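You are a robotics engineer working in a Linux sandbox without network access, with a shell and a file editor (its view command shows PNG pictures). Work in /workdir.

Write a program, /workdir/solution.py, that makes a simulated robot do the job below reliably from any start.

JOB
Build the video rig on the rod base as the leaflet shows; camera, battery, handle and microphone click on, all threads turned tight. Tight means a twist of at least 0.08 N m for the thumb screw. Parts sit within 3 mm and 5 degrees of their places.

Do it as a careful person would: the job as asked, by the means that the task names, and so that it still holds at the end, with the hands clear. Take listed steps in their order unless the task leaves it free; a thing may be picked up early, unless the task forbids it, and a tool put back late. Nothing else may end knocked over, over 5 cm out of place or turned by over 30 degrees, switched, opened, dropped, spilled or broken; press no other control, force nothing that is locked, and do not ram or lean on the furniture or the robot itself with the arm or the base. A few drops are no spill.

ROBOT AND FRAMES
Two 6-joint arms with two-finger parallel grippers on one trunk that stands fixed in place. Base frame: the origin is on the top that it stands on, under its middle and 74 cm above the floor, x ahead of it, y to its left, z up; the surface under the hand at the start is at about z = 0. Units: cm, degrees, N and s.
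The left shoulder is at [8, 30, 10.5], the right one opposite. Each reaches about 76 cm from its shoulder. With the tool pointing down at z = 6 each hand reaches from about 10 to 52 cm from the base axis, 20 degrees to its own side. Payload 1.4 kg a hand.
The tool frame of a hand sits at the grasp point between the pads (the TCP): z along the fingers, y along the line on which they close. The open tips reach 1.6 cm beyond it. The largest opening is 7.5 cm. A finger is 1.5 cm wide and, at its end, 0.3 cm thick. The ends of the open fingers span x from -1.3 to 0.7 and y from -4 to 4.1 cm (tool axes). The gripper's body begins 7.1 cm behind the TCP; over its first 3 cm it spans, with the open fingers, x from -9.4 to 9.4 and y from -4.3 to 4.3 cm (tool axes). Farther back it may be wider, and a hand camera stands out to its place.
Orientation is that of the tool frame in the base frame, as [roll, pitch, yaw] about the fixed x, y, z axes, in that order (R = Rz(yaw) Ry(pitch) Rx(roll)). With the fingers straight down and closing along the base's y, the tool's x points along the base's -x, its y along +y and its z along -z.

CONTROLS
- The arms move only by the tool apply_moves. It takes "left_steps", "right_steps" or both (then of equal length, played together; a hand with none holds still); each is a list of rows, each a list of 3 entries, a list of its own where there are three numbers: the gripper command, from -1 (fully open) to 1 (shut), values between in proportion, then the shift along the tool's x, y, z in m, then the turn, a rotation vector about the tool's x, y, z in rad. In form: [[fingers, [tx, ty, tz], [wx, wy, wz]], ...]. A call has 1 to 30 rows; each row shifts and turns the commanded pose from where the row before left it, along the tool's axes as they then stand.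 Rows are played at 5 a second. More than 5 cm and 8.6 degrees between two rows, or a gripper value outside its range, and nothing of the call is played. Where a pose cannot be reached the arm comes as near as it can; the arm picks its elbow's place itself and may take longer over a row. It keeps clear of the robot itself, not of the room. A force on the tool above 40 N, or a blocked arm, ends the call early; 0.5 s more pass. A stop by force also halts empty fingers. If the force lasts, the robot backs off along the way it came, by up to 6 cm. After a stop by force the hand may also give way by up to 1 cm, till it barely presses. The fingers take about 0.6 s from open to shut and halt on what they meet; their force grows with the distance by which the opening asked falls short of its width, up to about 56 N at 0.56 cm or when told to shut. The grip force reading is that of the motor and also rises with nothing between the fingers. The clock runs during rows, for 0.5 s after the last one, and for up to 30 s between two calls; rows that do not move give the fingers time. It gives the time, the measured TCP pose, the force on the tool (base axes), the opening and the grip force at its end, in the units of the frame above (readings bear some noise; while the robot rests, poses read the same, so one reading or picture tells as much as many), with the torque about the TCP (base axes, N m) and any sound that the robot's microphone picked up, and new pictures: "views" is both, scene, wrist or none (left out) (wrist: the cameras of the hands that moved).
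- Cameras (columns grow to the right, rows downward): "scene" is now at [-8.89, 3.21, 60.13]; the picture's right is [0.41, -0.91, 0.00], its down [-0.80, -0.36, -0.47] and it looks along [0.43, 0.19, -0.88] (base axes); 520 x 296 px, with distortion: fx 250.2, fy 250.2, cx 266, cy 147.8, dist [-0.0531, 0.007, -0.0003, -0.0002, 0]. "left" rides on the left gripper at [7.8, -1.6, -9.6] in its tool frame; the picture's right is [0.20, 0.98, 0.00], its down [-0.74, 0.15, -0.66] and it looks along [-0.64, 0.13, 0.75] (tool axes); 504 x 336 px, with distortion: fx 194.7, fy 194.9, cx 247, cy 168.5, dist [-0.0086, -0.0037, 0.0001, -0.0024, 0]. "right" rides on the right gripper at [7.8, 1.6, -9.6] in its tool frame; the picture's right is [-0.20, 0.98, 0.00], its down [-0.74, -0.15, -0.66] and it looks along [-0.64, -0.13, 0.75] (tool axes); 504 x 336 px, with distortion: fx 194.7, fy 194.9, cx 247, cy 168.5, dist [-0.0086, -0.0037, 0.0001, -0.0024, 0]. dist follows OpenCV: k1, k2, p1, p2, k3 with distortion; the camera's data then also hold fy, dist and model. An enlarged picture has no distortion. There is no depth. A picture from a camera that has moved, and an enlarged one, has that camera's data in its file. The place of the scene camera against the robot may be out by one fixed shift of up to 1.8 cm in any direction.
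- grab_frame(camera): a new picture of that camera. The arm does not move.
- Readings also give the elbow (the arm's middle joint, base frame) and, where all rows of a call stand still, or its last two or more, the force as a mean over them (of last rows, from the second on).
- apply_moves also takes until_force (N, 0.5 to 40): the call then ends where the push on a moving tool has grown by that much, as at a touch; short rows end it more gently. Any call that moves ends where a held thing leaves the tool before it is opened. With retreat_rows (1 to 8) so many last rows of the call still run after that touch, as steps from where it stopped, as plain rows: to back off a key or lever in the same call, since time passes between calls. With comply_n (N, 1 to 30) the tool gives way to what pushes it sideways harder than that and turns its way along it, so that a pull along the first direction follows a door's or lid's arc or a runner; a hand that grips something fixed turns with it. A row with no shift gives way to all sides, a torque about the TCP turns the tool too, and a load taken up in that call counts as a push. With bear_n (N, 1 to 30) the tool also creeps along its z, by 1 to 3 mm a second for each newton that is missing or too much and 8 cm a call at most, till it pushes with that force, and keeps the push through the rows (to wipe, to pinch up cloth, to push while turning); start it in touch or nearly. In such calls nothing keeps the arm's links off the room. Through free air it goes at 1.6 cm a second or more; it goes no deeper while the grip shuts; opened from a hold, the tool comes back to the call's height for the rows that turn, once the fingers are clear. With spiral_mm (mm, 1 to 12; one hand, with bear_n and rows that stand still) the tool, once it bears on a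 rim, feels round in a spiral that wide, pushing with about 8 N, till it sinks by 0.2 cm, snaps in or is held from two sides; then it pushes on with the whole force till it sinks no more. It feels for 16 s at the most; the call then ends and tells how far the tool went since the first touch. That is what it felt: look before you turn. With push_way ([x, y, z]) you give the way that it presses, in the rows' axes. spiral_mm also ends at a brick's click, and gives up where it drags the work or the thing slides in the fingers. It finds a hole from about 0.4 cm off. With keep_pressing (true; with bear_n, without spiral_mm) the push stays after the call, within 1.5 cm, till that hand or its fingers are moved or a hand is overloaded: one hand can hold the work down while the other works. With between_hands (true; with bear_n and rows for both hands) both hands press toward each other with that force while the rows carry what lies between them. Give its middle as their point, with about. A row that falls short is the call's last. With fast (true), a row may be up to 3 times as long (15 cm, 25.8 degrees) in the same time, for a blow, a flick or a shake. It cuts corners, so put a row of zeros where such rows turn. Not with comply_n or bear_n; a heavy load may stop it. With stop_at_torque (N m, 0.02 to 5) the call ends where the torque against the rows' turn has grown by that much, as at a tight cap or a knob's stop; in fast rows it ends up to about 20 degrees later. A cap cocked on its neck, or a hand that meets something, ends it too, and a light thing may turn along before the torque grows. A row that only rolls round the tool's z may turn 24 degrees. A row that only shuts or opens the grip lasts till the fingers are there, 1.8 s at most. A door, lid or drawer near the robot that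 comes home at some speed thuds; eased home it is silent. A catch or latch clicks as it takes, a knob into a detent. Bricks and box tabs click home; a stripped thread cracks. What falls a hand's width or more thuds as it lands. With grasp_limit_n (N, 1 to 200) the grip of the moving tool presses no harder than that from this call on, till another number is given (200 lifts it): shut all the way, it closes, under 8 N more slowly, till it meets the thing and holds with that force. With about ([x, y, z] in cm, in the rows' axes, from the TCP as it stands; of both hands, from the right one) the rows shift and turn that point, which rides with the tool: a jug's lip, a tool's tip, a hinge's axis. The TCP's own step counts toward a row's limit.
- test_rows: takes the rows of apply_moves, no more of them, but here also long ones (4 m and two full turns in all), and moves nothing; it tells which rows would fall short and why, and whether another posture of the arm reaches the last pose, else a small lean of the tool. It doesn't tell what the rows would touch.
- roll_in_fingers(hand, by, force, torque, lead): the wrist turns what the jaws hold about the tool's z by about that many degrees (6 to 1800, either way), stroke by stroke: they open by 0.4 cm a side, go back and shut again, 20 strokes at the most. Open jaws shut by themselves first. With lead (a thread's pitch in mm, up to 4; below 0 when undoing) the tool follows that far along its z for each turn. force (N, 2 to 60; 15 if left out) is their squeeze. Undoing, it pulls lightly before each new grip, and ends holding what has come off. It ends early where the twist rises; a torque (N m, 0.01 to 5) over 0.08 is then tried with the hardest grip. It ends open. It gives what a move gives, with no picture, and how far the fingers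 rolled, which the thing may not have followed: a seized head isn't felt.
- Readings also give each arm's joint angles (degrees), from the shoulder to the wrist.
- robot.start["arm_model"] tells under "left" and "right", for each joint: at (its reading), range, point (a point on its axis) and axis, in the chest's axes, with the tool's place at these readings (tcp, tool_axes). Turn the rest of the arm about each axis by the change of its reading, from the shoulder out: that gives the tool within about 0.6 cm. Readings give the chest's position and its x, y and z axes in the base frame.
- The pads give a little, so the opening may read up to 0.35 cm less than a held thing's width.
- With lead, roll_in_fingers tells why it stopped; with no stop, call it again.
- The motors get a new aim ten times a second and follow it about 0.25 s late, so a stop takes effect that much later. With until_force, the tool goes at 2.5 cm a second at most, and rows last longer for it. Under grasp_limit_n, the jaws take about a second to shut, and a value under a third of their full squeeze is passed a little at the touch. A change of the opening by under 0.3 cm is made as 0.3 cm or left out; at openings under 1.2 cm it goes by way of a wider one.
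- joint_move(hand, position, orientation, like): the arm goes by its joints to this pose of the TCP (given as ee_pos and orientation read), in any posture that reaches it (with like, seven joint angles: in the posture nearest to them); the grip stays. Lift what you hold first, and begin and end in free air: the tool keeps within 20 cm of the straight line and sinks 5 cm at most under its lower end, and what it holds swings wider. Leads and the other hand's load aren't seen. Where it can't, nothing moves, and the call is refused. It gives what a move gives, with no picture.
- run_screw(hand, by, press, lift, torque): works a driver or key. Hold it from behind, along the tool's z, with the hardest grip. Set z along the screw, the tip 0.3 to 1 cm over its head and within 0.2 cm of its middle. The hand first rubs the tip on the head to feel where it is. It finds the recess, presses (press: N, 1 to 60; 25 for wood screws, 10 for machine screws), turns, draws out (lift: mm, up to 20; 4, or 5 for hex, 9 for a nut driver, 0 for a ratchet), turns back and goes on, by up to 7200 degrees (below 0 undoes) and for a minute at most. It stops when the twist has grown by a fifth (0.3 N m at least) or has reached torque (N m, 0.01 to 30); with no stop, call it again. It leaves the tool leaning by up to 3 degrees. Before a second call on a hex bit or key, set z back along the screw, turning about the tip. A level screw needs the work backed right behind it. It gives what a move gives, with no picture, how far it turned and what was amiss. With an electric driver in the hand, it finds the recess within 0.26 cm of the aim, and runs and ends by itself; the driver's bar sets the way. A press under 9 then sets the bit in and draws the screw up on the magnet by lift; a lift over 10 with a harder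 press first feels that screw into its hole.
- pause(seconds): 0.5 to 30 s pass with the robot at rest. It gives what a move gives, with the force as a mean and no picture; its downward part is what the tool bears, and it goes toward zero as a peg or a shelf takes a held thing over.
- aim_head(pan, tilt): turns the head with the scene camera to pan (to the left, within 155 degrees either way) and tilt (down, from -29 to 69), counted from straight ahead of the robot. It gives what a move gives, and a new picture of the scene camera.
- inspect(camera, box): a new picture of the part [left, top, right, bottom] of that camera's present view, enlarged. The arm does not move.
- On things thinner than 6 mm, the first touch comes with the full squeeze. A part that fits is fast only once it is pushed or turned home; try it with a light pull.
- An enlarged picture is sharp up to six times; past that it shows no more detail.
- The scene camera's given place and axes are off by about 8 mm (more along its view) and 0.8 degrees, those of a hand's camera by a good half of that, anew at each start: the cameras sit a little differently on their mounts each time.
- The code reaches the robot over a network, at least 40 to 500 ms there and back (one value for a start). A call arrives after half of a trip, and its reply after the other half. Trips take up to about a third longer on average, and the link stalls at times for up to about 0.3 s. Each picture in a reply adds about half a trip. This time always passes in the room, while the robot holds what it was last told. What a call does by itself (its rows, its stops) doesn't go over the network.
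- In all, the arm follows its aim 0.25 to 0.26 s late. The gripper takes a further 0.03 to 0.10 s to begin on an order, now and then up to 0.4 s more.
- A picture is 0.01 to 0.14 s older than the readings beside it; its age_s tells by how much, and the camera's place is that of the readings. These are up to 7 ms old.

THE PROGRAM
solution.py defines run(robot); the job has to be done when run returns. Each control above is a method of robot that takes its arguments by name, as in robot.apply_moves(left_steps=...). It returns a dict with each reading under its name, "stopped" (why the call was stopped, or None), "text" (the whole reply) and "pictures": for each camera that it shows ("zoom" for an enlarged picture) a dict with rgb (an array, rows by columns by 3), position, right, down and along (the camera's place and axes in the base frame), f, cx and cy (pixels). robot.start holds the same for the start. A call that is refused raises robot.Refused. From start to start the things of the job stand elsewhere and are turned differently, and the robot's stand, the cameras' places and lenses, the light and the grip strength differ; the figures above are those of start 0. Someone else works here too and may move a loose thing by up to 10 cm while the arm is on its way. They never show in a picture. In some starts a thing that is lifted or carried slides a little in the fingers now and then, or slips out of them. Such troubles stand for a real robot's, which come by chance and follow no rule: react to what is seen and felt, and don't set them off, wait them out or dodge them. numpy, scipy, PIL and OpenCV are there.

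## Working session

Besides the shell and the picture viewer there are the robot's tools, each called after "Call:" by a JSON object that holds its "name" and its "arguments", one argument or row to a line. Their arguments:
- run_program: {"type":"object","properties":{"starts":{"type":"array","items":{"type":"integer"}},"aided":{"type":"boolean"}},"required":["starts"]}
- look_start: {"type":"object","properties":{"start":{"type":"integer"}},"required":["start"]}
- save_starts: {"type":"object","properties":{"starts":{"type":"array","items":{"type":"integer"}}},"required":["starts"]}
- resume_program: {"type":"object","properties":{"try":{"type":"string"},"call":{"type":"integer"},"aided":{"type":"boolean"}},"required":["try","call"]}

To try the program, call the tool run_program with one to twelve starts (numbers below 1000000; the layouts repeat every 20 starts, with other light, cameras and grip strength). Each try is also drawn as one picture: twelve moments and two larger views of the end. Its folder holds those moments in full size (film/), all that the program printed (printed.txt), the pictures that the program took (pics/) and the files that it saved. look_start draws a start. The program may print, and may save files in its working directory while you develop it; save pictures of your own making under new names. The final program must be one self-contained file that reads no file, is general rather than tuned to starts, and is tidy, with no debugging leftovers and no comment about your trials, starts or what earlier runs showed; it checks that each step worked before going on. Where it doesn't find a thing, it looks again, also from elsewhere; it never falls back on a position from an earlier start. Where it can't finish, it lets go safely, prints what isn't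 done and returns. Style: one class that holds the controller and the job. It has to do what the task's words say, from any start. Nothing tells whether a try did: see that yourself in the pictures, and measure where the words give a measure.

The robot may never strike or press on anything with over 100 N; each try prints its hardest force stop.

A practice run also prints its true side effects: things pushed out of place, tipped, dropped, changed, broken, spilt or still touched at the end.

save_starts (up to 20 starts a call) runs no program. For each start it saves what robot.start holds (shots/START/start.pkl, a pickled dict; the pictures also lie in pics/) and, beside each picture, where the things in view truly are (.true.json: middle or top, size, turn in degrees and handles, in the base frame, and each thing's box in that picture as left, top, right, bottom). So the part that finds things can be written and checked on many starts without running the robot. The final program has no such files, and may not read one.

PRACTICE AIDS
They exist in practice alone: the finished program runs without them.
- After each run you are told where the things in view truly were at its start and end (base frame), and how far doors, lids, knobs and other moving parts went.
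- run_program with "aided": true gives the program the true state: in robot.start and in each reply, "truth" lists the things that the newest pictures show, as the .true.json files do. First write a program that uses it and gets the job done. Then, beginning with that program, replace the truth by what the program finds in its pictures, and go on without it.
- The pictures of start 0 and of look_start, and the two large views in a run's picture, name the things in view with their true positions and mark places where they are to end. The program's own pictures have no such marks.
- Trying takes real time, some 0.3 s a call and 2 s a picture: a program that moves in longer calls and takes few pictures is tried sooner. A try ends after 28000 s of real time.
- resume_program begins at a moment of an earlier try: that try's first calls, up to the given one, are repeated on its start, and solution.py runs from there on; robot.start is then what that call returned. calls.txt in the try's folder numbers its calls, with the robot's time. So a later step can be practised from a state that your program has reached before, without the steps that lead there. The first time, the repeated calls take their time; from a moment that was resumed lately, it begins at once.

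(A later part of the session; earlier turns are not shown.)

```bash
cd /workdir; cat src/b_arm.py src/c_parts.py
```

```text
# ---------------------------------------------------------------- the robot's build

HANDS = ("left", "right")
SIDE = {"left": 1, "right": -1}
UPPER_ARM, FOREARM, WRIST_LINK, FOREARM_BEND = 26.4, 25.23, 7.4, np.radians(13.77)
FOREARM_ARCH = np.array([[0], [1.3], [1.2], [0.95], [0.7], [0.47], [0.24]])
WRIST_TO_TCP = np.array([4.4, 0, 16.6])
LOWER = np.radians([-143, -83, 24, -83, -83, -113])
UPPER = np.radians([143, 113, 168, 83, 83, 113])
FRICTION_LAG = np.radians([0.28, 0.25, 0.25, 0.22, 0.2, 0.15])
BACKLASH = np.radians([0.13, 0, 0, 0, 0, 0])
SAG_PER_NEWTON_METRE = np.radians([0, 0.06, 0.06, 0.4, 0.45, 0])
STIFFNESS = np.array([80, 80, 80, 10, 10, 10])
LINK_WEIGHTS = np.array([12.8, 9.8, 4.4, 3.9, 5.4])
GIVE = spread(0.06, 0.12)
WIDEST, EMPTY, MOST_DROOP = 7.5, 0.04, 7.0
FINGERTIP = np.array([0.17, 0, 1.6])

# Sections of a finger: z, then x of its back and front, then y of its inner and outer face.
FINGER = np.array([(1.6, -0.24, 0.59, 0, 0.21), (0.3, -1.46, 0.77, -0.03, 0.38), (-1.2, -2.72, 0.76, 0.04, 0.63),
                   (-4, -5, 0.81, 0.16, 1.74), (-5.5, -10, 0.8, 0.3, 2.4)])


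def other_hand(hand):
    return HANDS[hand == "left"]


def parked(hand):
    return np.radians([120 * SIDE[hand], 25, 65, 55, 0, 0])


def raised(joints):
    """The same swing and roll with the hand held high."""
    return joints * [1, 0, 0, 0, 0, 1] + np.radians([0, 10, 70, 65, 0, 0])


def skeleton(hand, joints):
    """A point on each joint's axis, the axes, and the tool's pose, in the robot's base frame."""
    swing, shoulder, elbow, pitch, yaw, roll = np.moveaxis(joints, -1, 0)
    plane = turn(2, swing)
    points = [np.broadcast_to([6, 30 * SIDE[hand], 10.5], plane.shape[:-1])]
    points.append(points[0] + 2 * plane[..., 0])
    for length, slope in ((UPPER_ARM, shoulder), (FOREARM, shoulder + elbow - FOREARM_BEND),
                          (WRIST_LINK, shoulder + elbow + pitch)):
        link = plane @ turn(1, slope)
        points.append(points[-1] + length * link[..., 2])
    axes = link @ turn(0, yaw) @ turn(2, roll)
    directions = [plane[..., 2]] + 3 * [plane[..., 1]] + [link[..., 0], axes[..., 2]]
    return np.stack(points + points[-1:], -2), np.stack(directions, -2), frame(points[-1] + axes @ WRIST_TO_TCP, axes)


def solve_arm(hand, tool):
    """Joint angles for tool poses in the robot's base frame."""
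    axes = tool[..., :3, :3]
    wrist = tool[..., :3, 3] - axes @ WRIST_TO_TCP - [6, 30 * SIDE[hand], 10.5]
    swing = np.arctan2(wrist[..., 1], wrist[..., 0])
    rest = turn(2, -swing) @ axes
    slope = (np.arctan2(rest[..., 0, 2], rest[..., 2, 2]) + 0.5) % (2 * np.pi) - 0.5
    out = np.hypot(wrist[..., 0], wrist[..., 1]) - 2 - WRIST_LINK * np.sin(slope)
    up = wrist[..., 2] - WRIST_LINK * np.cos(slope)
    bend = np.arccos(np.clip((out ** 2 + up ** 2 - UPPER_ARM ** 2 - FOREARM ** 2) / (2 * UPPER_ARM * FOREARM), -1, 1))
    shoulder = np.arctan2(out, up) - np.arctan2(FOREARM * np.sin(bend), UPPER_ARM + FOREARM * np.cos(bend))
    elbow = bend + FOREARM_BEND
    return np.stack([swing, shoulder, elbow, slope - shoulder - elbow, -np.arcsin(np.clip(rest[..., 1, 2], -1, 1)),
                     np.arctan2(rest[..., 1, 0], rest[..., 1, 1])], -1)


def leeway(joints):
    """Degrees left to the nearest joint limit, or till the wrist comes too near the axis of the swing."""
    slopes = np.cumsum(joints[..., 1:4], -1) - [0, FOREARM_BEND, 0]
    out = np.sin(slopes) @ [UPPER_ARM, FOREARM, WRIST_LINK]
    return np.minimum(np.degrees(np.minimum(joints - LOWER, UPPER - joints).min(-1)), 2 * (out - 9))


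def sag(hand, joints, point, weight):
    """How far the links hang below the motors' readings under their own weight and one at a point of the tool."""
    points, directions, tool = skeleton(hand, joints)
    middles = np.concatenate([(points[..., 1:4, :] + points[..., 2:5, :]) / 2,
                              carry(tool, np.array([(-4.4, 0, -11.6), (-3.4, 0, -6.6), point]))], -2)
    levers = middles[..., None, :, :] - points[..., None, :]
    arms = np.sum(np.cross(levers, -Z) * directions[..., None, :], -1) * np.triu(np.ones((6, 6)), -1)
    return arms @ np.r_[LINK_WEIGHTS, weight] / 100 * SAG_PER_NEWTON_METRE


def torques(hand, joints, point, weight):
    """The torque on each joint from a weight at a point of the tool."""
    points, directions, tool = skeleton(hand, joints)
    return np.cross(directions, carry(tool, point[..., None, :]) - points) @ Z * -weight / 100


def leeway_under(hand, joints, point, weight):
    """The leeway with such a weight, which also ends where it turns the tool too far from the motors' aim."""
    if weight < 1:
        return leeway(joints)
    yielded = torques(hand, joints, point, weight) / STIFFNESS
    droop = np.degrees(np.linalg.norm(np.sum(yielded[..., None] * skeleton(hand, joints)[1], -2), axis=-1))
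    return np.min([leeway(joints), leeway(joints - yielded), 10 * (MOST_DROOP - droop)], 0)


def lags_for(hand, joints, force):
    """How far beyond a posture the motors must aim to press down with the fingertips."""
    return torques(hand, joints, FINGERTIP, force) * (1 / STIFFNESS + SAG_PER_NEWTON_METRE)


def shortest_way(nodes, free):
    """A chain of postures from the first node to the second; its legs are checked only as they are needed."""
    lengths = np.linalg.norm((nodes[:, None] - nodes) * [1, 1, 0.8, 0.5, 0.5, 0.3], axis=2) + 0.1
    near = lengths <= np.sort(lengths)[:, :12].max(1)
    costs, checked = lengths.copy(), set()
    for attempt in range(300):
        if attempt == 25:
            costs *= near | near.T
        before = dijkstra(costs, indices=1, return_predecessors=True)[1]
        path = [0]
        while before[path[-1]] >= 0:
            path.append(before[path[-1]])
        if path[-1] != 1:
            break
        for a, b in sorted(set(zip(path, path[1:])) - checked):
            if not free(np.linspace(nodes[a], nodes[b], int(40 * lengths[a, b]))).all():
                costs[a, b] = costs[b, a] = 0
                break
            checked.add((a, b))
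        else:
            return nodes[path]
    return None


def fingers_shape(opening):
    """The two fingers as the hand's camera sees them: outlines only."""
    sections = [corners(row[1:3], row[3:] + opening / 2, row[0]) for row in FINGER[:4]]
    solids = [solid(np.vstack(pair) * [1, side, 1], "dark") for side in (1, -1) for pair in zip(sections, sections[1:])]
    for part in solids:
        part.edges = [edge[:4] + (False, 0.0) for edge in part.edges if edge[0][2] != edge[1][2] or edge[0][2] > 1.5]
    return shape(solids, 0.1)


def gripper_balls():
    """Balls that fill the shut gripper: middle, radius, and the shift along y for each cm of opening."""
    balls = []
    for z in (1.47, 1.1, 0.65, 0.1, -0.6, -1.4, -2.3, -3.3, -4.5, -5.7):
        back, front, inner, outer = (np.interp(-z, -FINGER[:, 0], FINGER[:, k]) for k in range(1, 5))
        radius = (outer - inner) / 2 + 0.02
        back -= np.interp(z, (-4.5, -3.3, 1.5), (0.6, 0.8, 0.0))
        for x in np.linspace(back + radius, front - radius, int((front - back) / (0.35 + 1.3 * radius)) + 2):
            balls += [(x, side * (inner + radius), z, radius, side / 2) for side in (1, -1)]
    balls += [(x, y, -7.1, 1.6, 0) for x in (-8.2, -5.6, -3, -0.4) for y in (-3.1, 0, 3.1)]
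    balls += [(-4.4, 0, z, 3.4, 0) for z in (-10.5, -13.5, -16.6)]
    return np.array(balls + [(0.5, 0, -11, 1.4, 0), (3, 0, -11, 1.4, 0), (5.5, 0, -11, 1.6, 0)])


GRIPPER = gripper_balls()


def hand_balls(hand, opening):
    """Middles and radii of the balls of a hand with its camera, in the tool's frame."""
    middles = GRIPPER[:, :3] + np.multiply.outer(opening, GRIPPER[:, 4])[..., None] * Y
    lens = np.broadcast_to([8.3, -1.7 * SIDE[hand], -10.3], middles.shape[:-2] + (1, 3))
    return np.concatenate([middles, lens], -2), np.r_[GRIPPER[:, 3], 2.1]


def arm_balls(hand, joints):
    """Middles and radii of the balls of an arm, from the shoulder out, and the tool's pose."""
    points, directions, tool = skeleton(hand, joints)
    links = [points[..., k, None, :] + np.outer(shares, np.ones(3)) * np.diff(points, axis=-2)[..., k, None, :]
             for k, shares in ((1, np.arange(7) / 7), (2, np.arange(7) / 7), (3, (0, 0.5)))]
    links[1] = links[1] + np.cross(links[1][..., 1:2, :] - links[1][..., :1, :], directions[..., 2:3, :]) * FOREARM_ARCH
    motor = points[..., 4:5, :] - np.array([[4.5], [7.3]]) * directions[..., 4:5, :]
    radii = np.r_[5.5, [4.3] * 6, 5.2, 4.5, [3.4] * 5, 4.2, 4.0, 3.9, 3.9]
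    return np.concatenate(links + [motor], -2), radii, tool


def stand_shape():
    """The post of the head and the feet of the arms."""
    solids = [drum(2, [(0, 6), (70, 6)], "dark", (-2, 0, 0))]
    for side in (1, -1):
        solids += [box((1.5, 10.5), both(10.5, 30 * side), (0, 2.2), "dark"),
                   drum(2, [(0, 5.5), (7, 5.5)], "dark", (6, 30 * side, 0))]
    return shape(solids, 5)


# ---------------------------------------------------------------- the rig

# The world's frame lies on the table under the middle of the rod base, with y toward the rig's front.
# Each part is modelled the way it stands on the finished rig.
BOARD = ((-10, 20.85), (-35.42, 48.42), (0, 0.8))
SCREW_BLOCKS = [(13, 1, 2.13), (13, 6.5, 2.13)]
MICROPHONE_BLOCK = (16, -10.5, 1.5)

# Where parts can stand in their holders.
SEATS = {"green": [frame((13, 15.2, 1.1))], "orange": [frame((13, 20.8, 1.1))],
         "screw": [frame((x, y, top + 0.34)) for x, y, top in SCREW_BLOCKS],
         "microphone": [frame(MICROPHONE_BLOCK, turn(2, yaw)) for yaw in (0, np.pi)],
         "rod": [frame((x, 38, 2.3)) for x in (3.6, 9.2)]}
SEAT_DEPTHS = {"green": 1.9, "orange": 1.9, "screw": 1.0, "microphone": 0.6}

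# Each part and its kind, in the order in which they are told apart best.
PARTS = {"green filter": "green", "orange filter": "orange", "camera": "camera", "hood": "hood", "battery": "battery",
         "handle": "handle", "lens support": "support", "microphone": "microphone", "rod 1": "rod", "rod 2": "rod",
         "thumb screw 1": "screw", "thumb screw 2": "screw"}
EITHER_WAY = turn(2, [0, np.pi])
SLIPS = [(0.4, 6), (1.2, 15), (2, 40)]
RESTING, SEATED = ((0.3, 0.3, 0.1), (6, 6, 7)), ((0.12, 0.12, 0.1), 1.0)


def floor_height(spots, rim=0.3):
    (near, far), (right, left), (_, top) = BOARD
    return top * ((np.abs(spots[..., 0] - (near + far) / 2) < (far - near) / 2 + rim)
                  & (np.abs(spots[..., 1] - (left + right) / 2) < (left - right) / 2 + rim))


def window(xs, y, zs):
    return corners(xs, y, zs)[[0, 1, 3, 2]]


def walls(floor):
    """The edges round the floor of a recess, each of which shows where its wall does."""
    return [(np.array([a + 0.5 * unit(b - a), b - 0.5 * unit(b - a)]), unit(floor.mean(0) - (a + b) / 2))
            for a, b in zip(floor, np.roll(floor, -1, 0))]


def base_solids():
    rings = []
    for half, ys in ((1.75, (-1.25, 5.25)), (1.85, (-7.65, -4.55))):
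        rings += [(rectangle(both(half), ys, 4.8), Z)] + walls(rectangle(both(half), ys, 4.25))
    for x in (-3, 3):
        rings += [(circle((x, 7.4, 4.8), 0.26, 2, 12), Z), (circle((x, 9, 3), 0.78, 1), Y)]
    return [box(both(4.6), both(9), (0.8, 4.8), "dark", 0, rings), box(both(5.8), (-8.5, 8), (0.8, 1.15), "dark", 0.15)]


def holder_solids():
    x, y, top = MICROPHONE_BLOCK
    solids = [box((8.8, 17.2), (13, 23), (0.8, 2.93), "dark", 0.1),
              box(both(1.6, x), both(2, y), (0.8, top), "dark", 0.08, [(rectangle(both(0.85, x), both(0.9, y), top), Z)])]
    solids += [box(both(1.2, x), both(1.2, y), (0.8, top), "dark", 0.08, [(circle((x, y, top), 0.34, 2, 12), Z)])
               for x, y, top in SCREW_BLOCKS]
    return solids + [box((2.77, 10), both(0.39, y), (0.8, 1.9), "dark", 0.15) for y in (33, 43)]


def bench_shapes(fixtures):
    """The board with what is fixed on it, to be seen, and the fixtures alone, to be kept clear of."""
    return shape(fixtures + [box(*BOARD, "board")]), shape(fixtures, 5)


def keep_out_shape():
    """The room around the leaflet and the leads."""
    leaflet = np.vstack([corners((27.2, 50), (-20, 34), (0, 2.5)), corners((40, 50), (-20, 34), 28)])
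    return shape([solid(leaflet, "white"), box((-8, 30), (-50, -38.5), (0, 1.2), "white"),
                  box((-8, 30), (52.5, 61), (0, 1.2), "white")], 5)


def pinches(middle, closing, width, cost=0.0, depths=(0.9, 0.1)):
    """Grasps across a width from all round: the tool's poses in the part's frame, widths and costs."""
    first = unit(np.cross(closing, Y if abs(closing[1]) < 0.9 else X))
    out = []
    for angle, flip, depth in itertools.product(np.radians(np.arange(0, 360, 7.5)), (1, -1), depths):
        ahead = np.cos(angle) * first + np.sin(angle) * np.cross(closing, first)
        axes = np.c_[np.cross(flip * closing, ahead), flip * closing, ahead]
        out.append((frame(np.array(middle) - depth * ahead, axes), width, cost + 0.5 * depth + 4 * max(0, depth - 1)))
    return out


def round_pinches(middle, width, cost=0.0, depths=(0.9,)):
    """Grasps across a barrel that lies along y, coming at it from the side."""
    every = [grasp for angle in np.radians(np.arange(0, 180, 15))
             for grasp in pinches(middle, turn(1, angle) @ X, width, cost, depths)]
    return [grasp for grasp in every if np.isclose(abs(grasp[0][1, 2]), np.sin(np.radians([0, 15, 30, 45]))).any()]


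def kind_of_part(solids, key, rests, falls, grasps, spins=np.eye(3)[None], unsteady=0.0, clearance=1.1, axis=None,
                 faintest=0.5, weight=0.0, hollow=None):
    """A kind of part: its shape, the solid to look for, the ways it lies, its grasps and its symmetry."""
    model = shape(solids)
    matter = model if hollow is None else shape(hollow, 5)
    poses, widths, costs = (np.array(column) for column in zip(*grasps))

    def clear(which, tests):
        for aside, back, wider in tests:
            middles, radii = hand_balls("left", widths[which] + wider)
            points = carry(poses[which] @ frame((aside, 0, -back)), middles)
            room = gaps(matter, points.reshape(-1, 3), np.tile(radii, len(points)), 0.1)
            which = which[room.reshape(len(points), -1).min(1) > 0]
        return which
    free = clear(np.arange(len(poses)), [(0, back, 0.3) for back in (0, 1, 2.5)])
    costs = costs + 3 * ~np.isin(np.arange(len(poses)), clear(free, [(aside, -0.05, 0.18) for aside in (0.1, -0.1)]))
    return SimpleNamespace(model=model, key=key, rests=rests, falls=falls, grasps=poses[free], widths=widths[free],
                           costs=costs[free], unsteady=unsteady, opening=lambda width: np.minimum(width + clearance, WIDEST),
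                           spins=frame(axes=spins), axis=axis, faintest=faintest, weight=weight,
                           hull=np.vstack([thinned(model.skin, 50).at, model.points[ConvexHull(model.points).vertices][::2]]))


def without_spin(kind, cov):
    """Covariance of a part's pose without the turn that changes nothing."""
    kept = np.ones(6) if kind.axis is None else 1 - np.eye(6)[3 + kind.axis]
    return cov * np.outer(kept, kept)


def looseness(kind, pose, shift, degrees):
    return without_spin(kind, about_middle(kind.model, pose, shift, degrees))


def rod_kind():
    solids = [drum(1, [(-7, 0.63), (-6.88, 0.75), (6.88, 0.75), (7, 0.63)], "steel")]
    grasps = [grasp for y, cost in ((0, 0.3), (1.5, 0), (-1.5, 0), (3, 0.5), (-3, 0.5))
              for grasp in pinches((0, y, 0), X, 1.5, cost, (1.0, 1.2))]
    spins = np.vstack([turn(1, angle) @ EITHER_WAY for angle in np.radians((0, 15, -15, 30, -30))])
    return kind_of_part(solids, 0, [-Z], [], [grasp for grasp in grasps if grasp[0][2, 2] < -0.5], spins, axis=1, faintest=0.35)


def screw_kind():
    solids = [drum(2, [(0.23, 0.9), (0.29, 0.96), (1.34, 0.96), (1.4, 0.9)], "red"),
              drum(2, [(-0.34, 0.48), (0.23, 0.48)], "red"), drum(2, [(-1.3, 0.23), (-0.34, 0.23)], "steel")]
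    grasps = pinches((0, 0, 0.85), Y, 1.9, 0, (1.0, 1.25))
    grasps += [grasp for grasp in pinches((0, 0, -1.12), Y, 0.46, 0.5, (1.1, 1.25)) if abs(grasp[0][2, 2]) < 0.4]
    grasps += [grasp for grasp in pinches((0, 0, 0.05), Z, 2.7, 2.5, (1.2,)) if grasp[0][0, 2] > 0.999]
    return kind_of_part(solids, 0, [X], [unit(X - 0.42 * Z), Z], grasps, turn(2, np.radians(np.arange(0, 360, 15))), axis=2)


def support_kind():
    rings = [(circle((x, 0.9 * y, 1.3), 0.79, 1), y * Y) for x in (-3, 3) for y in (-1, 1)]
    solids = [box(both(4.3), both(0.9), (0, 2.6), "red", 0.12, rings), box(both(1.38), both(0.59), (2.4, 4), "black", 0.15)]
    grasps = pinches((0, 0, 1.7), Y, 1.8, 0, (0.7, 1.1)) + pinches((0, 0, 3.3), X, 2.76, 2, (1.0,))
    grasps += [grasp for x in (-3.2, 3.2) for grasp in pinches((x, 0, 1.3), Z, 2.6, 3, (1.1,))]
    return kind_of_part(solids, 0, [-Z], [Y, X], grasps, EITHER_WAY)


def hood_kind():
    bores = [(circle((x, 0, 1.3), 0.8, 1), -Y) for x in (-3, 3)]
    slots = [(rectangle(both(3.62), both(0.39, y), 9.85), Z) for y in (0.87, 2.67)]
    flare = np.vstack([corners(both(4.08), 3.53, (2.63, 9.7)), corners(both(5.34), 6.34, (2.24, 10.41))])
    solids = [box(both(4.3), (0, 4.2), (0, 2.6), "dark", 0.05, bores),
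              box(both(4.08), (0, 3.53), (2.6, 9.85), "black", 0, slots + [(window(both(2.85), 0, (3.6, 9.07)), -Y)]),
              solid(flare, "black")]
    hollow = [solids[0], box(both(4.08), (0, 3.53), (2.6, 3.6), "black"), box(both(4.08), (0, 3.53), (9.07, 9.85), "black")]
    hollow += [box(xs, (0, 3.53), (3.6, 9.07), "black") for xs in ((-4.08, -2.85), (2.85, 4.08))]
    hollow += [solid(np.vstack([flare[wall], flare[wall] + 0.2 * inward]), "black")
               for wall, inward in (([0, 1, 4, 5], X), ([2, 3, 6, 7], -X), ([0, 2, 4, 6], Z), ([1, 3, 5, 7], -Z))]
    grasps = []
    for middle, closing, width, cost, way in (
            ((0, 3.17, 9.9), Y, 6.34, 0, -Z), ((3.9, 3.17, 6.3), Y, 6.34, 2, -X), ((-3.9, 3.17, 6.3), Y, 6.34, 2, X),
            ((0, 2.1, 0.9), Y, 4.2, 3, Z), ((0, 0.9, 9.46), Z, 0.78, 3, Y), ((0, 0.9, 1.8), Z, 3.6, 3, Y),
            ((3.47, 0.9, 6.3), X, 1.23, 3, Y), ((-3.47, 0.9, 6.3), X, 1.23, 3, Y), ((0, 5.4, 10.07), unit(Z - 0.25 * Y), 0.25, 3, -Y),
            ((4.81, 5.4, 6.3), unit(X - 0.45 * Y), 0.25, 3, -Y), ((-4.81, 5.4, 6.3), unit(X + 0.45 * Y), 0.25, 3, -Y)):
        grasps += [grasp for grasp in pinches(middle, closing, width, cost, (0.1 if width > 6 else 0.6,)) if grasp[0][:3, 2] @ way > 0.6]
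    falls = [-Y, Y, unit(X - 0.16 * Y), unit(-X - 0.16 * Y), unit(Z - 0.09 * Y)]
    return kind_of_part(solids, 1, [-Z], falls, grasps, hollow=hollow, weight=0.6)


def filter_kind(colour):
    rings = [(window(both(2.93), 0.3 * y, (0.68, 6.32)), y * Y) for y in (-1, 1)] + walls(window(both(2.93), 0, (0.68, 6.32)))
    plate = np.vstack([corners(both(3.5), both(0.3), (0.2, 7.03)), corners(both(3.3), both(0.1), 0)])
    solids = [box(both(1.6), both(0.3), (6.8, 9.4), colour, 0.03), solid(plate, colour, 0, rings)]
    grasps = pinches((0, 0, 8.5), Y, 0.6, 0, (0.6,)) + pinches((0, 0, 8.5), X, 3.2, 1, (0.6,))
    return kind_of_part(solids, 0, [Y], [], [grasp for grasp in grasps if grasp[0][2, 2] < 0.1], EITHER_WAY, 0, 0.7)


def camera_kind():
    vents = [(window(2.8, both(0.115, y), (4.8, 6)), X) for y in np.arange(-2.935, -0.9, 0.5)]
    solids = [box(both(2.8), both(3.6), (0, 6.6), "white", 0.5, vents)]
    solids += [drum(1, [(a, 2.4), (b, 2.4)], colour, (0, 0, 3.35))
               for a, b, colour in ((3.6, 9.98, "black"), (9.98, 10.57, "orange"), (10.57, 11.3, "black"))]
    solids += [foot(1.72, (-2.02, 4.4), 0, "dark"), box(both(2.08), (-3.61, -3.5), (2, 5.77), "dark"),
               box(both(1.58), both(2.2), (6.6, 7.18), "dark", 0.08, [(rectangle(both(0.96), both(1.68), 7.18), Z)])]
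    grasps = [grasp for y, cost in ((4.9, 1.5), (6, 2.2), (7.3, 3.5), (8.6, 6)) for grasp in round_pinches((0, y, 3.35), 4.8, cost)]
    return kind_of_part(solids, 1, [-X, -Z], [X], grasps + pinches((0, 2.2, 4.2), X, 5.6, 0, (0.1,)), weight=4.4)


def battery_kind():
    solids = [box(both(2.6), both(2), (0, 7), "blue", 0.4), foot(1.8, both(1.52), 0, "dark", 0.6, 0.25)]
    grasps = [grasp for z, cost in ((3.5, 0), (5.3, 0.3)) for closing, width in ((X, 5.2), (Y, 4))
              for grasp in pinches((0, 0, z), closing, width, cost)]
    return kind_of_part(solids, 0, [X, Y, -Z], [Z], grasps, EITHER_WAY, weight=2.8)


def handle_kind():
    solids = [box(both(1.19), both(4.8), (2.8, 4.8), "brown", 0.6), box(both(1.3), both(2), (0, 0.41), "dark", 0.08),
              box(both(0.76), both(0.91), (0.3, 2.9), "dark", 0.15), foot(0.9, both(1.6), 0, "dark", 0.6, 0.25),
              box(both(1.18), both(1.28), (4.75, 5.4), "dark", 0.08, [(rectangle(both(0.85), both(0.87), 5.4), Z)])]
    grasps = pinches((0, 0, 3.8), X, 2.38)
    for y in (-3, 3):
        grasps += pinches((0, y, 3.8), Z, 2, 1.5, (0.9, 0.4)) + pinches((0, y, 3.8), X, 2.38, 1, (0.6,))
    return kind_of_part(solids, 0, [X, -Z], [Z], grasps, EITHER_WAY, 2.0, weight=0.6)


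def microphone_kind():
    axis = (0, 0, 2.47)
    solids = [drum(1, [(-5.26, 0.98), (0.09, 0.98)], "black", axis),
              drum(1, [(0.09, 0.98), (0.43, 1.35), (3.47, 1.35), (3.97, 0.84)], "foam", axis),
              box(both(0.6), both(1.1), (0.39, 1.48), "red", 0.15), box(both(1.02), both(1.11), (0, 0.36), "dark", 0.08),
              foot(0.81, both(0.87), 0, "dark", 0.6, 0.23)]
    grasps = [grasp for y, width, cost in ((-1.2, 1.96, 0), (-2.1, 1.96, 0.3), (-3.1, 1.96, 0.7), (-4.1, 1.96, 1.5), (2.2, 2.7, 2))
              for grasp in round_pinches((0, y, 2.47), width, cost, (0.9, 1.2))]
    return kind_of_part(solids, 1, [X, -X], [-Z, Z], grasps)


# The leaflet's steps in order: the part's kind, what carries it, its place on that, and the way it comes in from.
STEPS = {
    "far rod": ("rod", "base", (3, 10.5, 3), 5.5 * Y),
    "near rod": ("rod", "base", (-3, 10.5, 3), 5.5 * Y),
    "far thumb screw": ("screw", "base", (3, 7.4, 5.2), 0.9 * Z),
    "near thumb screw": ("screw", "base", (-3, 7.4, 5.2), 0.9 * Z),
    "lens support": ("support", "base", (0, 11.4, 1.7), 7.0 * Y),
    "camera": ("camera", "base", (0, 0.8, 4.8), 0.6 * Z),
    "hood": ("hood", "base", (0, 13.7, 1.7), 3.8 * Y),
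    "green filter": ("green", "hood", (0, 0.87, 2.85), 7.0 * Z),
    "orange filter": ("orange", "hood", (0, 2.67, 2.85), 7.0 * Z),
    "battery": ("battery", "base", (0, -6.1, 4.8), 0.6 * Z),
    "handle": ("handle", "camera", (0, 0, 7.18), 0.6 * Z),
    "microphone": ("microphone", "handle", (0, 0, 5.4), 0.6 * Z),
}

# Where the fingertips press a part that clicks on, and how far apart they stand for that.
PRESS_POINTS = {"camera": ((0, 0.8, 7.18), 0.0), "battery": ((0, 0, 7), 0.0), "handle": ((0, 0, 5.4), 0.0),
                "microphone": ((0, -0.55, 3.35), 0.9)}


def kinds_of_parts():
    return {"rod": rod_kind(), "screw": screw_kind(), "support": support_kind(), "camera": camera_kind(),
            "hood": hood_kind(), "green": filter_kind("green"), "orange": filter_kind("orange"),
            "battery": battery_kind(), "handle": handle_kind(), "microphone": microphone_kind()}


APPROACH, REGRASP, HANDOVER = 4.0, 4.0, 0.5


def make_place(offset, out=Z, depth=0.0, origin=np.eye(4), **more):
    """Where a part may be put on a carrier: the way out, how deep it sits, and how steeply the tool must point down."""
    plain = dict(final=False, cost=0.0, steepness=0.5, lean=0, carrier="bench", step=None)
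    return SimpleNamespace(pose=origin @ offset, offset=offset, out=out, depth=depth,
                           way=(depth + 1.5) * origin[:3, :3] @ out, **{**plain, **more})


def place_costs(place):
    return np.where(place.room > 0.02, place.reach + 0.2 / place.room.clip(0.02, 0.5) - 0.4, np.inf)


def room_between(giver, grasps, widths, openings):
    """The room between two hands on one part while either of them opens and backs away."""
    hands, least = (giver, other_hand(giver)), np.inf
    for mover, share, back in ((0, 0, 0), (0, 1, 0), (1, 1, 0), (0, 0.5, 0), (1, 0.5, 0), (0, 1, 1.5), (1, 1, 1.5)):
        moving = np.eye(2)[mover]
        (first, radii), (second, _) = map(hand_balls, hands, widths + share * moving * (openings - widths))
        between = cdist(carry(grasps[0], first - back * moving[0] * Z), carry(grasps[1], second - back * moving[1] * Z))
        least = min(least, (between - 1.1 * (radii + radii[:, None])).min())
        if least < 0.2:
            break
    return least


def room_between_arms(hands, postures):
    """The least room between each arm and the other arm with its hand, over some postures of both."""
    arms, wholes = [], []
    for hand, joints in zip(hands, postures):
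        (links, link_radii, tools), (middles, radii) = arm_balls(hand, joints), hand_balls(hand, WIDEST)
        arms.append((links.reshape(-1, 3), np.tile(link_radii, len(joints))))
        wholes.append((np.concatenate([links, carry(tools, middles)], 1).reshape(-1, 3), np.tile(np.r_[link_radii, radii], len(joints))))
    return min((cdist(arm[0], whole[0]) - arm[1][:, None] - whole[1]).min() for arm, whole in zip(arms, wholes[::-1]))
```

```bash
cd /workdir; cat src/d_belief.py
```

```text
# ---------------------------------------------------------------- the controller

class RigBuilder:
    """Keeps one joint estimate of the arms, cameras and parts, and builds the rig with it."""

    def __init__(self, robot):
        self.robot = robot
        self.rng = np.random.default_rng(0)
        self.kinds = kinds_of_parts()
        self.stand, self.keep_out = stand_shape(), keep_out_shape()
        self.bench, self.furniture = bench_shapes(base_solids() + holder_solids())
        self.building_room = shape([box(both(7), (-12, 27), (0, 20), "white")], 5)
        self.slots, self.parents, self.values, self.cov = {}, {}, {}, np.zeros((0, 0))
        self.parts, self.entered, self.placed, self.tight, self.snaps = {}, {}, {}, set(), 0
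        self.doing, self.mishaps, self.fumbles, self.false_leads, self.last_seen = (None, None), {}, [], [], {}
        self.lenses, self.board = dict(robot.start["pictures"]), {}
        self.motors, self.grip = {}, {hand: -1.0 for hand in HANDS}
        self.margin, self.headroom = 4.0, 0.0
        self.note(robot.start)
        self.aims = dict(self.motors)
        self.add("stand", "bench", np.eye(4), spread([2, 2, 0.3], [0.8, 0.8, 2]))
        self.add("base", "bench", np.eye(4), np.zeros((6, 6)))
        for hand in HANDS:
            mount = inverse(self.tool_reading(hand)) @ make_view(self.lenses[hand]).given
            self.add(hand + " arm", "stand", np.zeros(6), np.radians(1.6) ** 2 * np.eye(6))
            self.add(hand, hand + " arm", np.eye(4), GIVE)
            self.add(hand + " camera", hand, mount, spread([0.3, 0.3, 0.7], 0.5))

    # ------------------------------------------------------------ the estimate

    def add(self, name, parent, value, cov):
        """Enter a pose on its parent, or an arm's joint offsets, in the estimate."""
        if name not in self.slots:
            self.slots[name] = slice(len(self.cov), len(self.cov) + 6)
            self.cov = np.pad(self.cov, (0, 6))
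        slot = self.slots[name]
        self.cov[slot] = self.cov[:, slot] = 0
        self.cov[slot, slot] = cov
        self.parents[name], self.values[name] = parent, value

    def locate(self, name):
        """A pose in the world, and the rates at which the estimate's errors twist it."""
        if name == "bench":
            return np.eye(4), np.zeros((6, len(self.cov)))
        pose, rates = self.locate(self.parents[name])
        step, own = self.values[name], np.eye(6)
        if step.ndim == 1:
            hand = name.split()[0]
            points, axes, step = skeleton(hand, self.joints(hand))
            own = np.vstack([(np.cross(axes, step[:3, 3] - points) @ step[:3, :3]).T, (axes @ step[:3, :3]).T])
        rates = adjoint(inverse(step)) @ rates
        rates[:, self.slots[name]] += own
        return pose @ step, rates

    def pose(self, name):
        return self.locate(name)[0]

    def relation(self, name, base):
        """One pose as seen from another, with its rates."""
        (pose, rates), (origin, origin_rates) = self.locate(name), self.locate(base)
        seen = inverse(origin) @ pose
        return seen, rates - adjoint(inverse(seen)) @ origin_rates

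    def attach(self, name, parent):
        """From now on the part rides on another parent."""
        change = np.eye(len(self.cov))
        self.values[name], change[self.slots[name]] = self.relation(name, parent)
        self.cov = change @ self.cov @ change.T
        self.parents[name] = parent

    def relabel(self, name, spin):
        """Turn the frame of a part back by one of its symmetries."""
        slot, change = self.slots[name], adjoint(spin)
        self.values[name] = self.values[name] @ inverse(spin)
        self.cov[slot] = change @ self.cov[slot]
        self.cov[:, slot] = self.cov[:, slot] @ change.T

    def slack(self, name, shift, degrees):
        """Covariance of how a part may have moved: between the pads, along its opening, or over the table."""
        kind = self.parts[name]
        if self.parents[name] in HANDS:
            free, origin = (1, 0, 1, 0, 1, 0), inverse(self.values[name])
        elif name in self.entered:
            place = self.entered[name].to
            free, origin = np.r_[place.out, 0, 0, 0] + (place.depth < 0.8), frame(kind.model.middle)
        else:
            free, origin = (1, 1, 0, 0, 0, 1), frame(kind.model.middle, self.pose(name)[:3, :3].T)
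        most = np.repeat([shift, degrees], 3)
        cov = spread(*np.where(free, most, np.minimum(most / 5, np.repeat([0.06, 2], 3))).reshape(2, 3))
        return without_spin(kind, adjoint(origin) @ cov @ adjoint(origin).T)

    def doubt(self, name, shift, degrees):
        """Allow for a part having moved by about so much."""
        self.cov[self.slots[name], self.slots[name]] += self.slack(name, shift, degrees)

    def absorb(self, rates, info, pull):
        """Take in a measurement of a twist, given in information form."""
        cross = self.cov @ rates.T
        gain = cross @ np.linalg.inv(np.eye(6) + info @ rates @ cross)
        change = gain @ pull
        self.cov -= gain @ info @ cross.T
        self.cov = (self.cov + self.cov.T) / 2
        for name, slot in self.slots.items():
            value = self.values[name]
            self.values[name] = value + change[slot] if value.ndim == 1 else value @ from_twist(change[slot])

    def ground(self, name):
        """Take in that a loose part neither floats nor sinks into what it lies on."""
        solids = self.model(name).solids
        points = np.vstack([part.points for part in solids])
        rounding = np.concatenate([np.full(len(part.points), part.rounding) for part in solids])
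        for highest in (0.4, -0.02, -0.02, -0.02):
            pose, rates = self.locate(name)
            at = carry(pose, points)
            room = at[:, 2] - rounding - floor_height(at, -0.4)
            propped = min(gaps(model, carry(inverse(place), at), rounding, 0.3).min() for model, place in self.obstacles([name]))
            if room.min() > highest or room.min() < -0.6 or propped < min(room.min(), 0.3):
                break
            rise = np.r_[pose[2, :3], np.cross(points[room.argmin()], pose[2, :3])]
            self.absorb(rates, np.outer(rise, rise) / 0.03 ** 2, -rise * room.min() / 0.03 ** 2)

    def note(self, reply):
        """Take in the readings of a reply."""
        self.reply = reply
        self.snaps += str(reply.get("heard")).count("snap") - str(reply.get("heard")).count("pop")
        for hand in HANDS:
            angles = np.radians(reply[hand + "_joint angles"])[[0, 1, 3, 4, 5, 6]] - [0, 0, 0, 0, np.pi / 2, 0]
            angles[[0, 4, 5]] *= -SIDE[hand]
            motors = (angles + solve_arm(hand, self.tool_reading(hand))) / 2
            if hand in self.slots:
                kept, slot = np.exp(-np.linalg.norm(motors - self.motors[hand]) / 0.5), self.slots[hand]
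                self.values[hand] = from_twist(kept * to_twist(self.values[hand]))
                self.cov[slot] *= kept
                self.cov[:, slot] *= kept
                self.cov[slot, slot] += (1 - kept ** 2) * GIVE
            self.motors[hand] = motors
        return reply

    def tool_reading(self, hand):
        axes = Rotation.from_euler("xyz", self.reply[hand + "_orientation"], degrees=True).as_matrix()
        return frame(self.reply[hand + "_ee_pos"], axes)

    def opening(self, hand):
        return self.reply[hand + "_grip_width"]

    def burden(self, hand):
        """The middle of what a hand holds, in the tool's frame, and its weight."""
        name = self.held(hand)
        return (np.zeros(3), 0.0) if name is None else (self.middle(name, self.values[name]), self.parts[name].weight)

    def lag(self, hand):
        """How far the motors trail their aim, beyond what the burden explains."""
        return self.aims[hand] - self.motors[hand] + torques(hand, self.motors[hand], *self.burden(hand)) / STIFFNESS

    def joints(self, hand):
        """The true angles of an arm's joints."""
        motors, play = self.motors[hand], BACKLASH * np.clip(2 * self.lag(hand) / FRICTION_LAG, -1, 1)
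        return motors + self.values[hand + " arm"] + sag(hand, motors, *self.burden(hand)) - play

    def joints_for(self, hand, tools, lean=0.0):
        """Joint angles for poses of the tool, which may lean outward by some degrees to reach them."""
        tools = inverse(self.values["stand"]) @ tools @ inverse(self.values[hand])
        joints, used = solve_arm(hand, tools), 0
        for _ in range(5 * (lean > 0)):
            used = np.clip(used + 0.3 * (joints[..., 3] - UPPER[3] + 0.02), 0, np.radians(lean))
            plane = turn(2, joints[..., 0])
            axes = plane @ turn(1, -used) @ np.swapaxes(plane, -1, -2) @ tools[..., :3, :3]
            joints = solve_arm(hand, frame(tools[..., :3, 3], axes))
        return joints

    def model(self, name):
        if name in HANDS:
            return fingers_shape(self.opening(name))
        return self.bench if name == "bench" else self.parts[name].model

    def middle(self, name, pose=None):
        return carry(self.pose(name) if pose is None else pose, self.model(name).middle[None])[0]

    def held(self, hand):
        return next((name for name in self.parts if self.parents[name] == hand), None)

    def loose(self):
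        return [name for name in PARTS if name in self.parts and self.parents[name] not in HANDS and name not in self.entered]

    def surface_height(self, spots):
        """The height of the table, the board or the rod base under spots."""
        on_base = carry(inverse(self.pose("base")), np.c_[spots[:, :2], np.zeros(len(spots))])
        return np.where((np.abs(on_base[:, :2]) < (4.6, 9)).all(1), 4.8, floor_height(spots))

    def free_base(self):
        """From now on, allow for the rod base shifting on the board."""
        self.bench, self.furniture = bench_shapes(holder_solids())
        self.parts["base"] = SimpleNamespace(model=shape(base_solids()), axis=None, faintest=0.3)

    # ------------------------------------------------------------ seeing

    def take(self, camera, points=None, zoom=6.0):
        """A picture of a camera, enlarged around points of the world if there are any."""
        if points is None:
            picture = self.robot.grab_frame(camera=camera)["pictures"][camera]
        else:
            lens = self.lenses[camera]
            size = np.array(np.shape(lens["rgb"])[1::-1])
            seen = carry(inverse(self.pose(camera + " camera")), points)
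            rays = (seen[:, :2] / np.maximum(seen[:, 2:], 1)).clip(-1.5, 1.5)
            square = np.sum(rays ** 2, 1, keepdims=True)
            bent = rays * (1 + lens["dist"][0] * square + lens["dist"][1] * square ** 2)
            pixels = (lens["f"] * bent + [lens["cx"], lens["cy"]]).clip(0, size)
            half = size / 2 * np.clip(np.max(1.15 * np.ptp(pixels, axis=0) / size), 1 / zoom, 0.98)
            middle = np.clip((pixels.min(0) + pixels.max(0)) / 2, half + 1, size - half - 1)
            edges = [int(round(edge)) for edge in np.r_[middle - half, middle + half]]
            picture = self.robot.inspect(camera=camera, box=edges)["pictures"]["zoom"]
        view = make_view(picture)
        view.camera, view.board = camera, self.board.get(camera)
        return view

    def balls(self, hand):
        """The balls of an arm and its hand in the world, as they stand now."""
        arm, arm_radii, _ = arm_balls(hand, self.joints(hand))
        middles, radii = hand_balls(hand, self.opening(hand))
        return np.vstack([carry(self.values["stand"], arm), carry(self.pose(hand), middles)]), np.r_[arm_radii, radii]

    def screen(self, camera, name):
        """A test for which points, in a camera's frame, lie behind the arms or behind other things."""
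        eye = self.pose(camera + " camera")
        middles, radii = (np.concatenate(column) for column in zip(*map(self.balls, HANDS)))
        middles = carry(inverse(eye), middles)
        reach = np.linalg.norm(middles, axis=1)
        radii = radii + 0.05 + 0.004 * reach
        ahead = (reach > 6) & (name not in HANDS)
        middles, radii, reach = middles[ahead], radii[ahead], reach[ahead]
        others = [(self.model(other), inverse(self.pose(other)) @ eye)
                  for other in ["bench", *self.parts, *{camera} & set(HANDS)] if other != name]

        def blocked(points):
            rays, distance = unit(points), np.linalg.norm(points, axis=1)
            along = rays @ middles.T
            inside = radii ** 2 - reach ** 2 + along ** 2
            out = np.any((inside > 0) & (along > 0) & (along - np.sqrt(inside.clip(0)) < distance[:, None]), 1)
            for model, into in others:
                out |= hidden(model, into[:3, 3], carry(into, points - 0.25 * rays), None, 0.05)
            return out
        return blocked

    def match(self, view, name, least=0.6, tries=1):
        """The best fit of a known thing to a picture, if it shows well enough."""
        seen, rates = self.relation(name, view.camera + " camera")
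        model, blocked = self.model(name), self.screen(view.camera, name)
        cov = rates @ self.cov @ rates.T + about_middle(model, seen, 0.05, 0.3)
        fits = [track(view, model, seen, cov, rng, blocked) for rng in [None] * (name in PARTS) + [self.rng] * tries]
        fit = max((fit for fit in fits if fit), key=lambda fit: fit.support - fit.surprise, default=None)
        if fit is None or fit.count < 20 or fit.share < least or fit.surprise > 24:
            return None
        if name in self.parts:
            fit.colour = colour_match(view, model, fit.pose, blocked)
            if fit.colour < self.parts[name].faintest * least:
                return None
        return fit

    def observe(self, view, name, least=0.6, tries=1):
        """Take in where a picture shows a known thing."""
        fit = self.match(view, name, least, tries)
        if fit is not None:
            model, (seen, rates) = self.model(name), self.relation(name, view.camera + " camera")
            misfit = about_middle(model, seen, 0.02, 0.1)
            if name in PARTS:
                along_ray = (model.middle - inverse(seen)[:3, 3]) * 0.035 / model.radius
                misfit[:3, :3] += np.outer(along_ray, along_ray)
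            soften = np.linalg.inv(np.eye(6) + fit.info @ misfit)
            self.absorb(rates, soften @ fit.info, soften @ (fit.info @ fit.twist + fit.pull))
        return fit

    def pinched(self, name):
        """Whether a part that a hand holds reaches in between the pads."""
        pads = carry(inverse(self.values[name]), corners((-0.5, 0, 0.5), 0, (-0.4, 0.3, 0.9, 1.4)))
        return self.parents[name] not in HANDS or gaps(self.model(name), pads, np.zeros(len(pads)), 1).min() < 0.25

    def follow(self, views, name, slips, least=0.6):
        """Take in where pictures show a part; together they decide whether it has slipped by some cm and degrees."""
        values, cov, outcomes = self.values, self.cov, []
        showing = [self.shows(view.camera, name) > 0.2 for view in views]
        for (shift, degrees), first in [((0, 0), 0), *itertools.product(slips, range(len(views)))]:
            self.values, self.cov = dict(values), cov.copy()
            self.doubt(name, shift, degrees)
            fits = [self.observe(views[first], name, 0.78 if shift else least, 2 if shift else 1)]
            if not shift or fits[0] and self.pinched(name):
                fits += [self.observe(view, name, least) for view in views if view is not views[first]]
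                score = sum(fit.support * fit.colour - fit.surprise for fit in fits if fit)
                outcomes.append((0.95 * score - 12 - degrees / 2 if shift else score, any(fits), self.values, self.cov))
            if not shift and any(fits) and all(fit and fit.share > 0.9 and fit.surprise < 6 for fit in itertools.compress(fits, showing)):
                break
        _, seen, self.values, self.cov = max(outcomes, key=lambda outcome: outcome[0])
        return seen

    def observe_bench(self, views, slips=()):
        """Take in where pictures show the board and the rod base."""
        for view in views:
            self.observe(view, "bench")
        if "base" in self.parts:
            self.doubt("base", 0.02, 0.1)
            self.follow(views, "base", slips)

    def shows(self, camera, name):
        """The share of a part's near side that a camera can see."""
        size = np.array(np.shape(self.lenses[camera]["rgb"])[1::-1])
        view = SimpleNamespace(f=self.lenses[camera]["f"], size=size, centre=size / 2)
        return near_side(view, self.model(name), self.relation(name, camera + " camera")[0], self.screen(camera, name))[2].mean()

    def outline_of(self, name, grow=0.0):
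        points = carry(self.pose(name), self.model(name).points)
        return np.vstack([points + grow * way for way in (X, -X, Y, -Y)])

    def learn_board(self, view):
        """Take the board's colour in this camera as the reference for all other colours."""
        points = carry(inverse(self.pose(view.camera + " camera")), corners(np.arange(-9, 20), np.arange(-34, 48), 0.85))
        points = points[in_picture(view, project(view, points))]
        column, row = project(view, points[~self.screen(view.camera, None)(points)]).astype(int).T
        view.board = self.board[view.camera] = np.median(view.image[row, column], 0)

    # ------------------------------------------------------------ finding things

    def aim_head(self, pan, tilt):
        before = self.lenses["scene"]
        self.lenses["scene"] = self.note(self.robot.aim_head(pan=pan, tilt=tilt))["pictures"]["scene"]
        view = make_view(self.lenses["scene"])
        error = inverse(make_view(before).given) @ self.values["scene camera"] if "scene camera" in self.slots else np.eye(4)
        self.add("scene camera", "stand", view.given @ error, spread(1.3, 0.9))
        view.camera = "scene"
        return view

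    def tiles(self):
        """Two enlarged scene pictures that cover the work area."""
        return [self.take("scene", corners((-12, 22), both(19, y), 2), 2.0) for y in (-15, 29)]

    def find_bench(self):
        spots = corners(np.arange(14, 48, 0.6), np.arange(-48, 48, 0.6), 0)
        for pan, tilt in ((0, 55), (-20, 52), (20, 52)):
            view = self.aim_head(pan, tilt)
            pixels = project(view, carry(inverse(view.given), spots))
            column, row = pixels[in_picture(view, pixels)].astype(int).T
            colours = view.image[row, column]
            warmth = np.log((colours[:, 1] + 20) / (colours[:, 2] + 20))
            view.board = np.median(colours[warmth > np.percentile(warmth, 60)], 0)
            fits = [track(view, self.bench, inverse(view.given) @ pose, spread(1.3, [1, 1, 2]), self.rng)
                    for _, pose in 2 * guesses(view, view.given, self.bench, 0, [-Z], spots[:, :2], lambda at: 0 * at[:, 0], 2)]
            fit = max((fit for fit in fits if fit), key=lambda fit: fit.support, default=None)
            if fit is None or fit.share < 0.45:
                continue
            found = view.given @ fit.pose
            self.values["stand"] = inverse(frame(found[:3, 3] * [1, 1, 0], turn(2, np.arctan2(found[1, 0], found[0, 0]))))
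            self.values["scene camera"] = inverse(fit.pose @ self.values["stand"])
            views = self.tiles()
            if all([self.observe(tile, "bench", 0.45, 2) for tile in views]):
                self.learn_board(view)
                return
        raise RuntimeError("the rod base was not found")

    def mask_known(self, view):
        """Rule out the colours of what has been found already, where it lies in the picture."""
        view.colours = None
        maps, back = colour_maps(view), inverse(self.pose(view.camera + " camera"))
        for hand in HANDS:
            middles, radii = self.balls(hand)
            for middle, radius in zip(carry(back, middles), radii):
                if middle[2] > 6:
                    for colour in LOOK_ALIKES[1]:
                        cv2.circle(maps[COLOURS.index(colour)], tuple(project(view, middle).astype(int).tolist()),
                                   int(view.f * radius / middle[2]), 0.1, -1)
        for model, pose in self.obstacles():
            seen = back @ pose
            for part in model.solids[:1] if model is self.keep_out else model.solids:
                points = carry(seen, part.points + part.rounding * np.sign(part.points - part.middle))
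                if points[:, 2].min() > 2:
                    rim = cv2.convexHull(np.round(project(view, points)).astype(np.int32))
                    for colour in next(group for group in LOOK_ALIKES if part.colour in group):
                        cv2.fillConvexPoly(maps[COLOURS.index(colour)], rim, 0.1)

    def clashes(self, kind, pose):
        """Whether a part at this pose would lie inside something else."""
        points = carry(pose, kind.hull)
        return any(np.mean(gaps(model, carry(inverse(at), points), np.zeros(len(points)), 0.1) < -0.3) > 0.25
                   for model, at in self.obstacles())

    def identify(self, view, name, near, reach):
        """Look for a part within reach of a point of the world, and enter it if it is clearly there."""
        kind, eye = self.kinds[PARTS[name]], self.pose(view.camera + " camera")
        self.mask_known(view)
        steps = np.arange(-reach, reach + 0.1, 0.3)
        poses = [pose for _, pose in guesses(view, eye, kind.model, kind.key, kind.rests + kind.falls,
                                             corners(steps, steps, 0)[:, :2] + near[:2], self.surface_height, 10)
                 if not self.clashes(kind, pose)]
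        poses = [(pose, RESTING, 1.0) for pose in poses]
        poses += [(seat, SEATED, 1.2) for seat in SEATS.get(PARTS[name], []) if np.linalg.norm(seat[:2, 3] - near[:2]) < reach + 2]
        blocked, best = self.screen(view.camera, name), (0, None, None)
        for (pose, play, bonus), rng in itertools.product(poses, (None, self.rng)):
            fit = track(view, kind.model, inverse(eye) @ pose, looseness(kind, pose, *play), rng, blocked)
            if fit is not None and fit.count > 25 and fit.share > 0.74:
                colour, shown = colour_match(view, kind.model, fit.pose, blocked), near_side(view, kind.model, fit.pose, blocked)[2]
                if colour > kind.faintest and shown.mean() > 0.55 and bonus * fit.support * colour ** 2 > best[0]:
                    best = bonus * fit.support * colour ** 2, eye @ fit.pose, play
        if best[1] is None:
            return False
        self.add(name, "bench", best[1], looseness(kind, best[1], *best[2]))
        self.parts[name] = kind
        self.observe(view, name)
        if best[2] is RESTING:
            self.ground(name)
        return True

    def search(self, views, names):
        """Look for parts all over some pictures, and check each likely place in an enlarged one."""
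        spots = corners(np.arange(-26, 28, 0.4), np.arange(-48, 60, 0.4), 0)[:, :2]
        for name in names:
            kind, likely = self.kinds[PARTS[name]], []
            for view in views:
                view.board = self.board[view.camera]
                self.mask_known(view)
                eye, blocked = self.pose(view.camera + " camera"), self.screen(view.camera, name)
                likely += [(score, pose, view.camera) for score, pose in
                           guesses(view, eye, kind.model, kind.key, kind.rests + kind.falls, spots, self.surface_height, 6)
                           if not self.clashes(kind, pose)]
                likely += [(0.9 * colour_match(view, kind.model, inverse(eye) @ seat, blocked) ** 2, seat, view.camera)
                           for seat in SEATS.get(PARTS[name], [])]
            leads, tried = [], []
            for score, pose, camera in likely:
                near = carry(pose, kind.model.solids[kind.key].middle[None])[0]
                failures = sum(other == name and np.linalg.norm(near - spot) < 2 for other, spot in self.false_leads)
                leads += [(score * 0.7 ** failures, near, pose, camera)] * int(score > 0.1)
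            for _, near, pose, camera in sorted(leads, key=lambda lead: -lead[0]):
                if len(tried) == 5 or any(np.linalg.norm(near - other) < 2 for other in tried):
                    continue
                zoom = self.take(camera, carry(pose, 1.3 * (kind.model.points - kind.model.middle) + kind.model.middle),
                                 6.0 if camera == "scene" else 3.0)
                if self.identify(zoom, name, near, min(3.0, 0.6 * kind.model.radius + 0.3)):
                    break
                tried.append(near)
                self.false_leads.append((name, near))

    def missing(self):
        return [name for name in PARTS if name not in self.parts]

    def forget(self, name):
        self.last_seen[name] = self.middle(name)
        self.attach(name, "bench")
        del self.parts[name]
        self.entered.pop(name, None)
        self.placed = {step: other for step, other in self.placed.items() if other != name}
```

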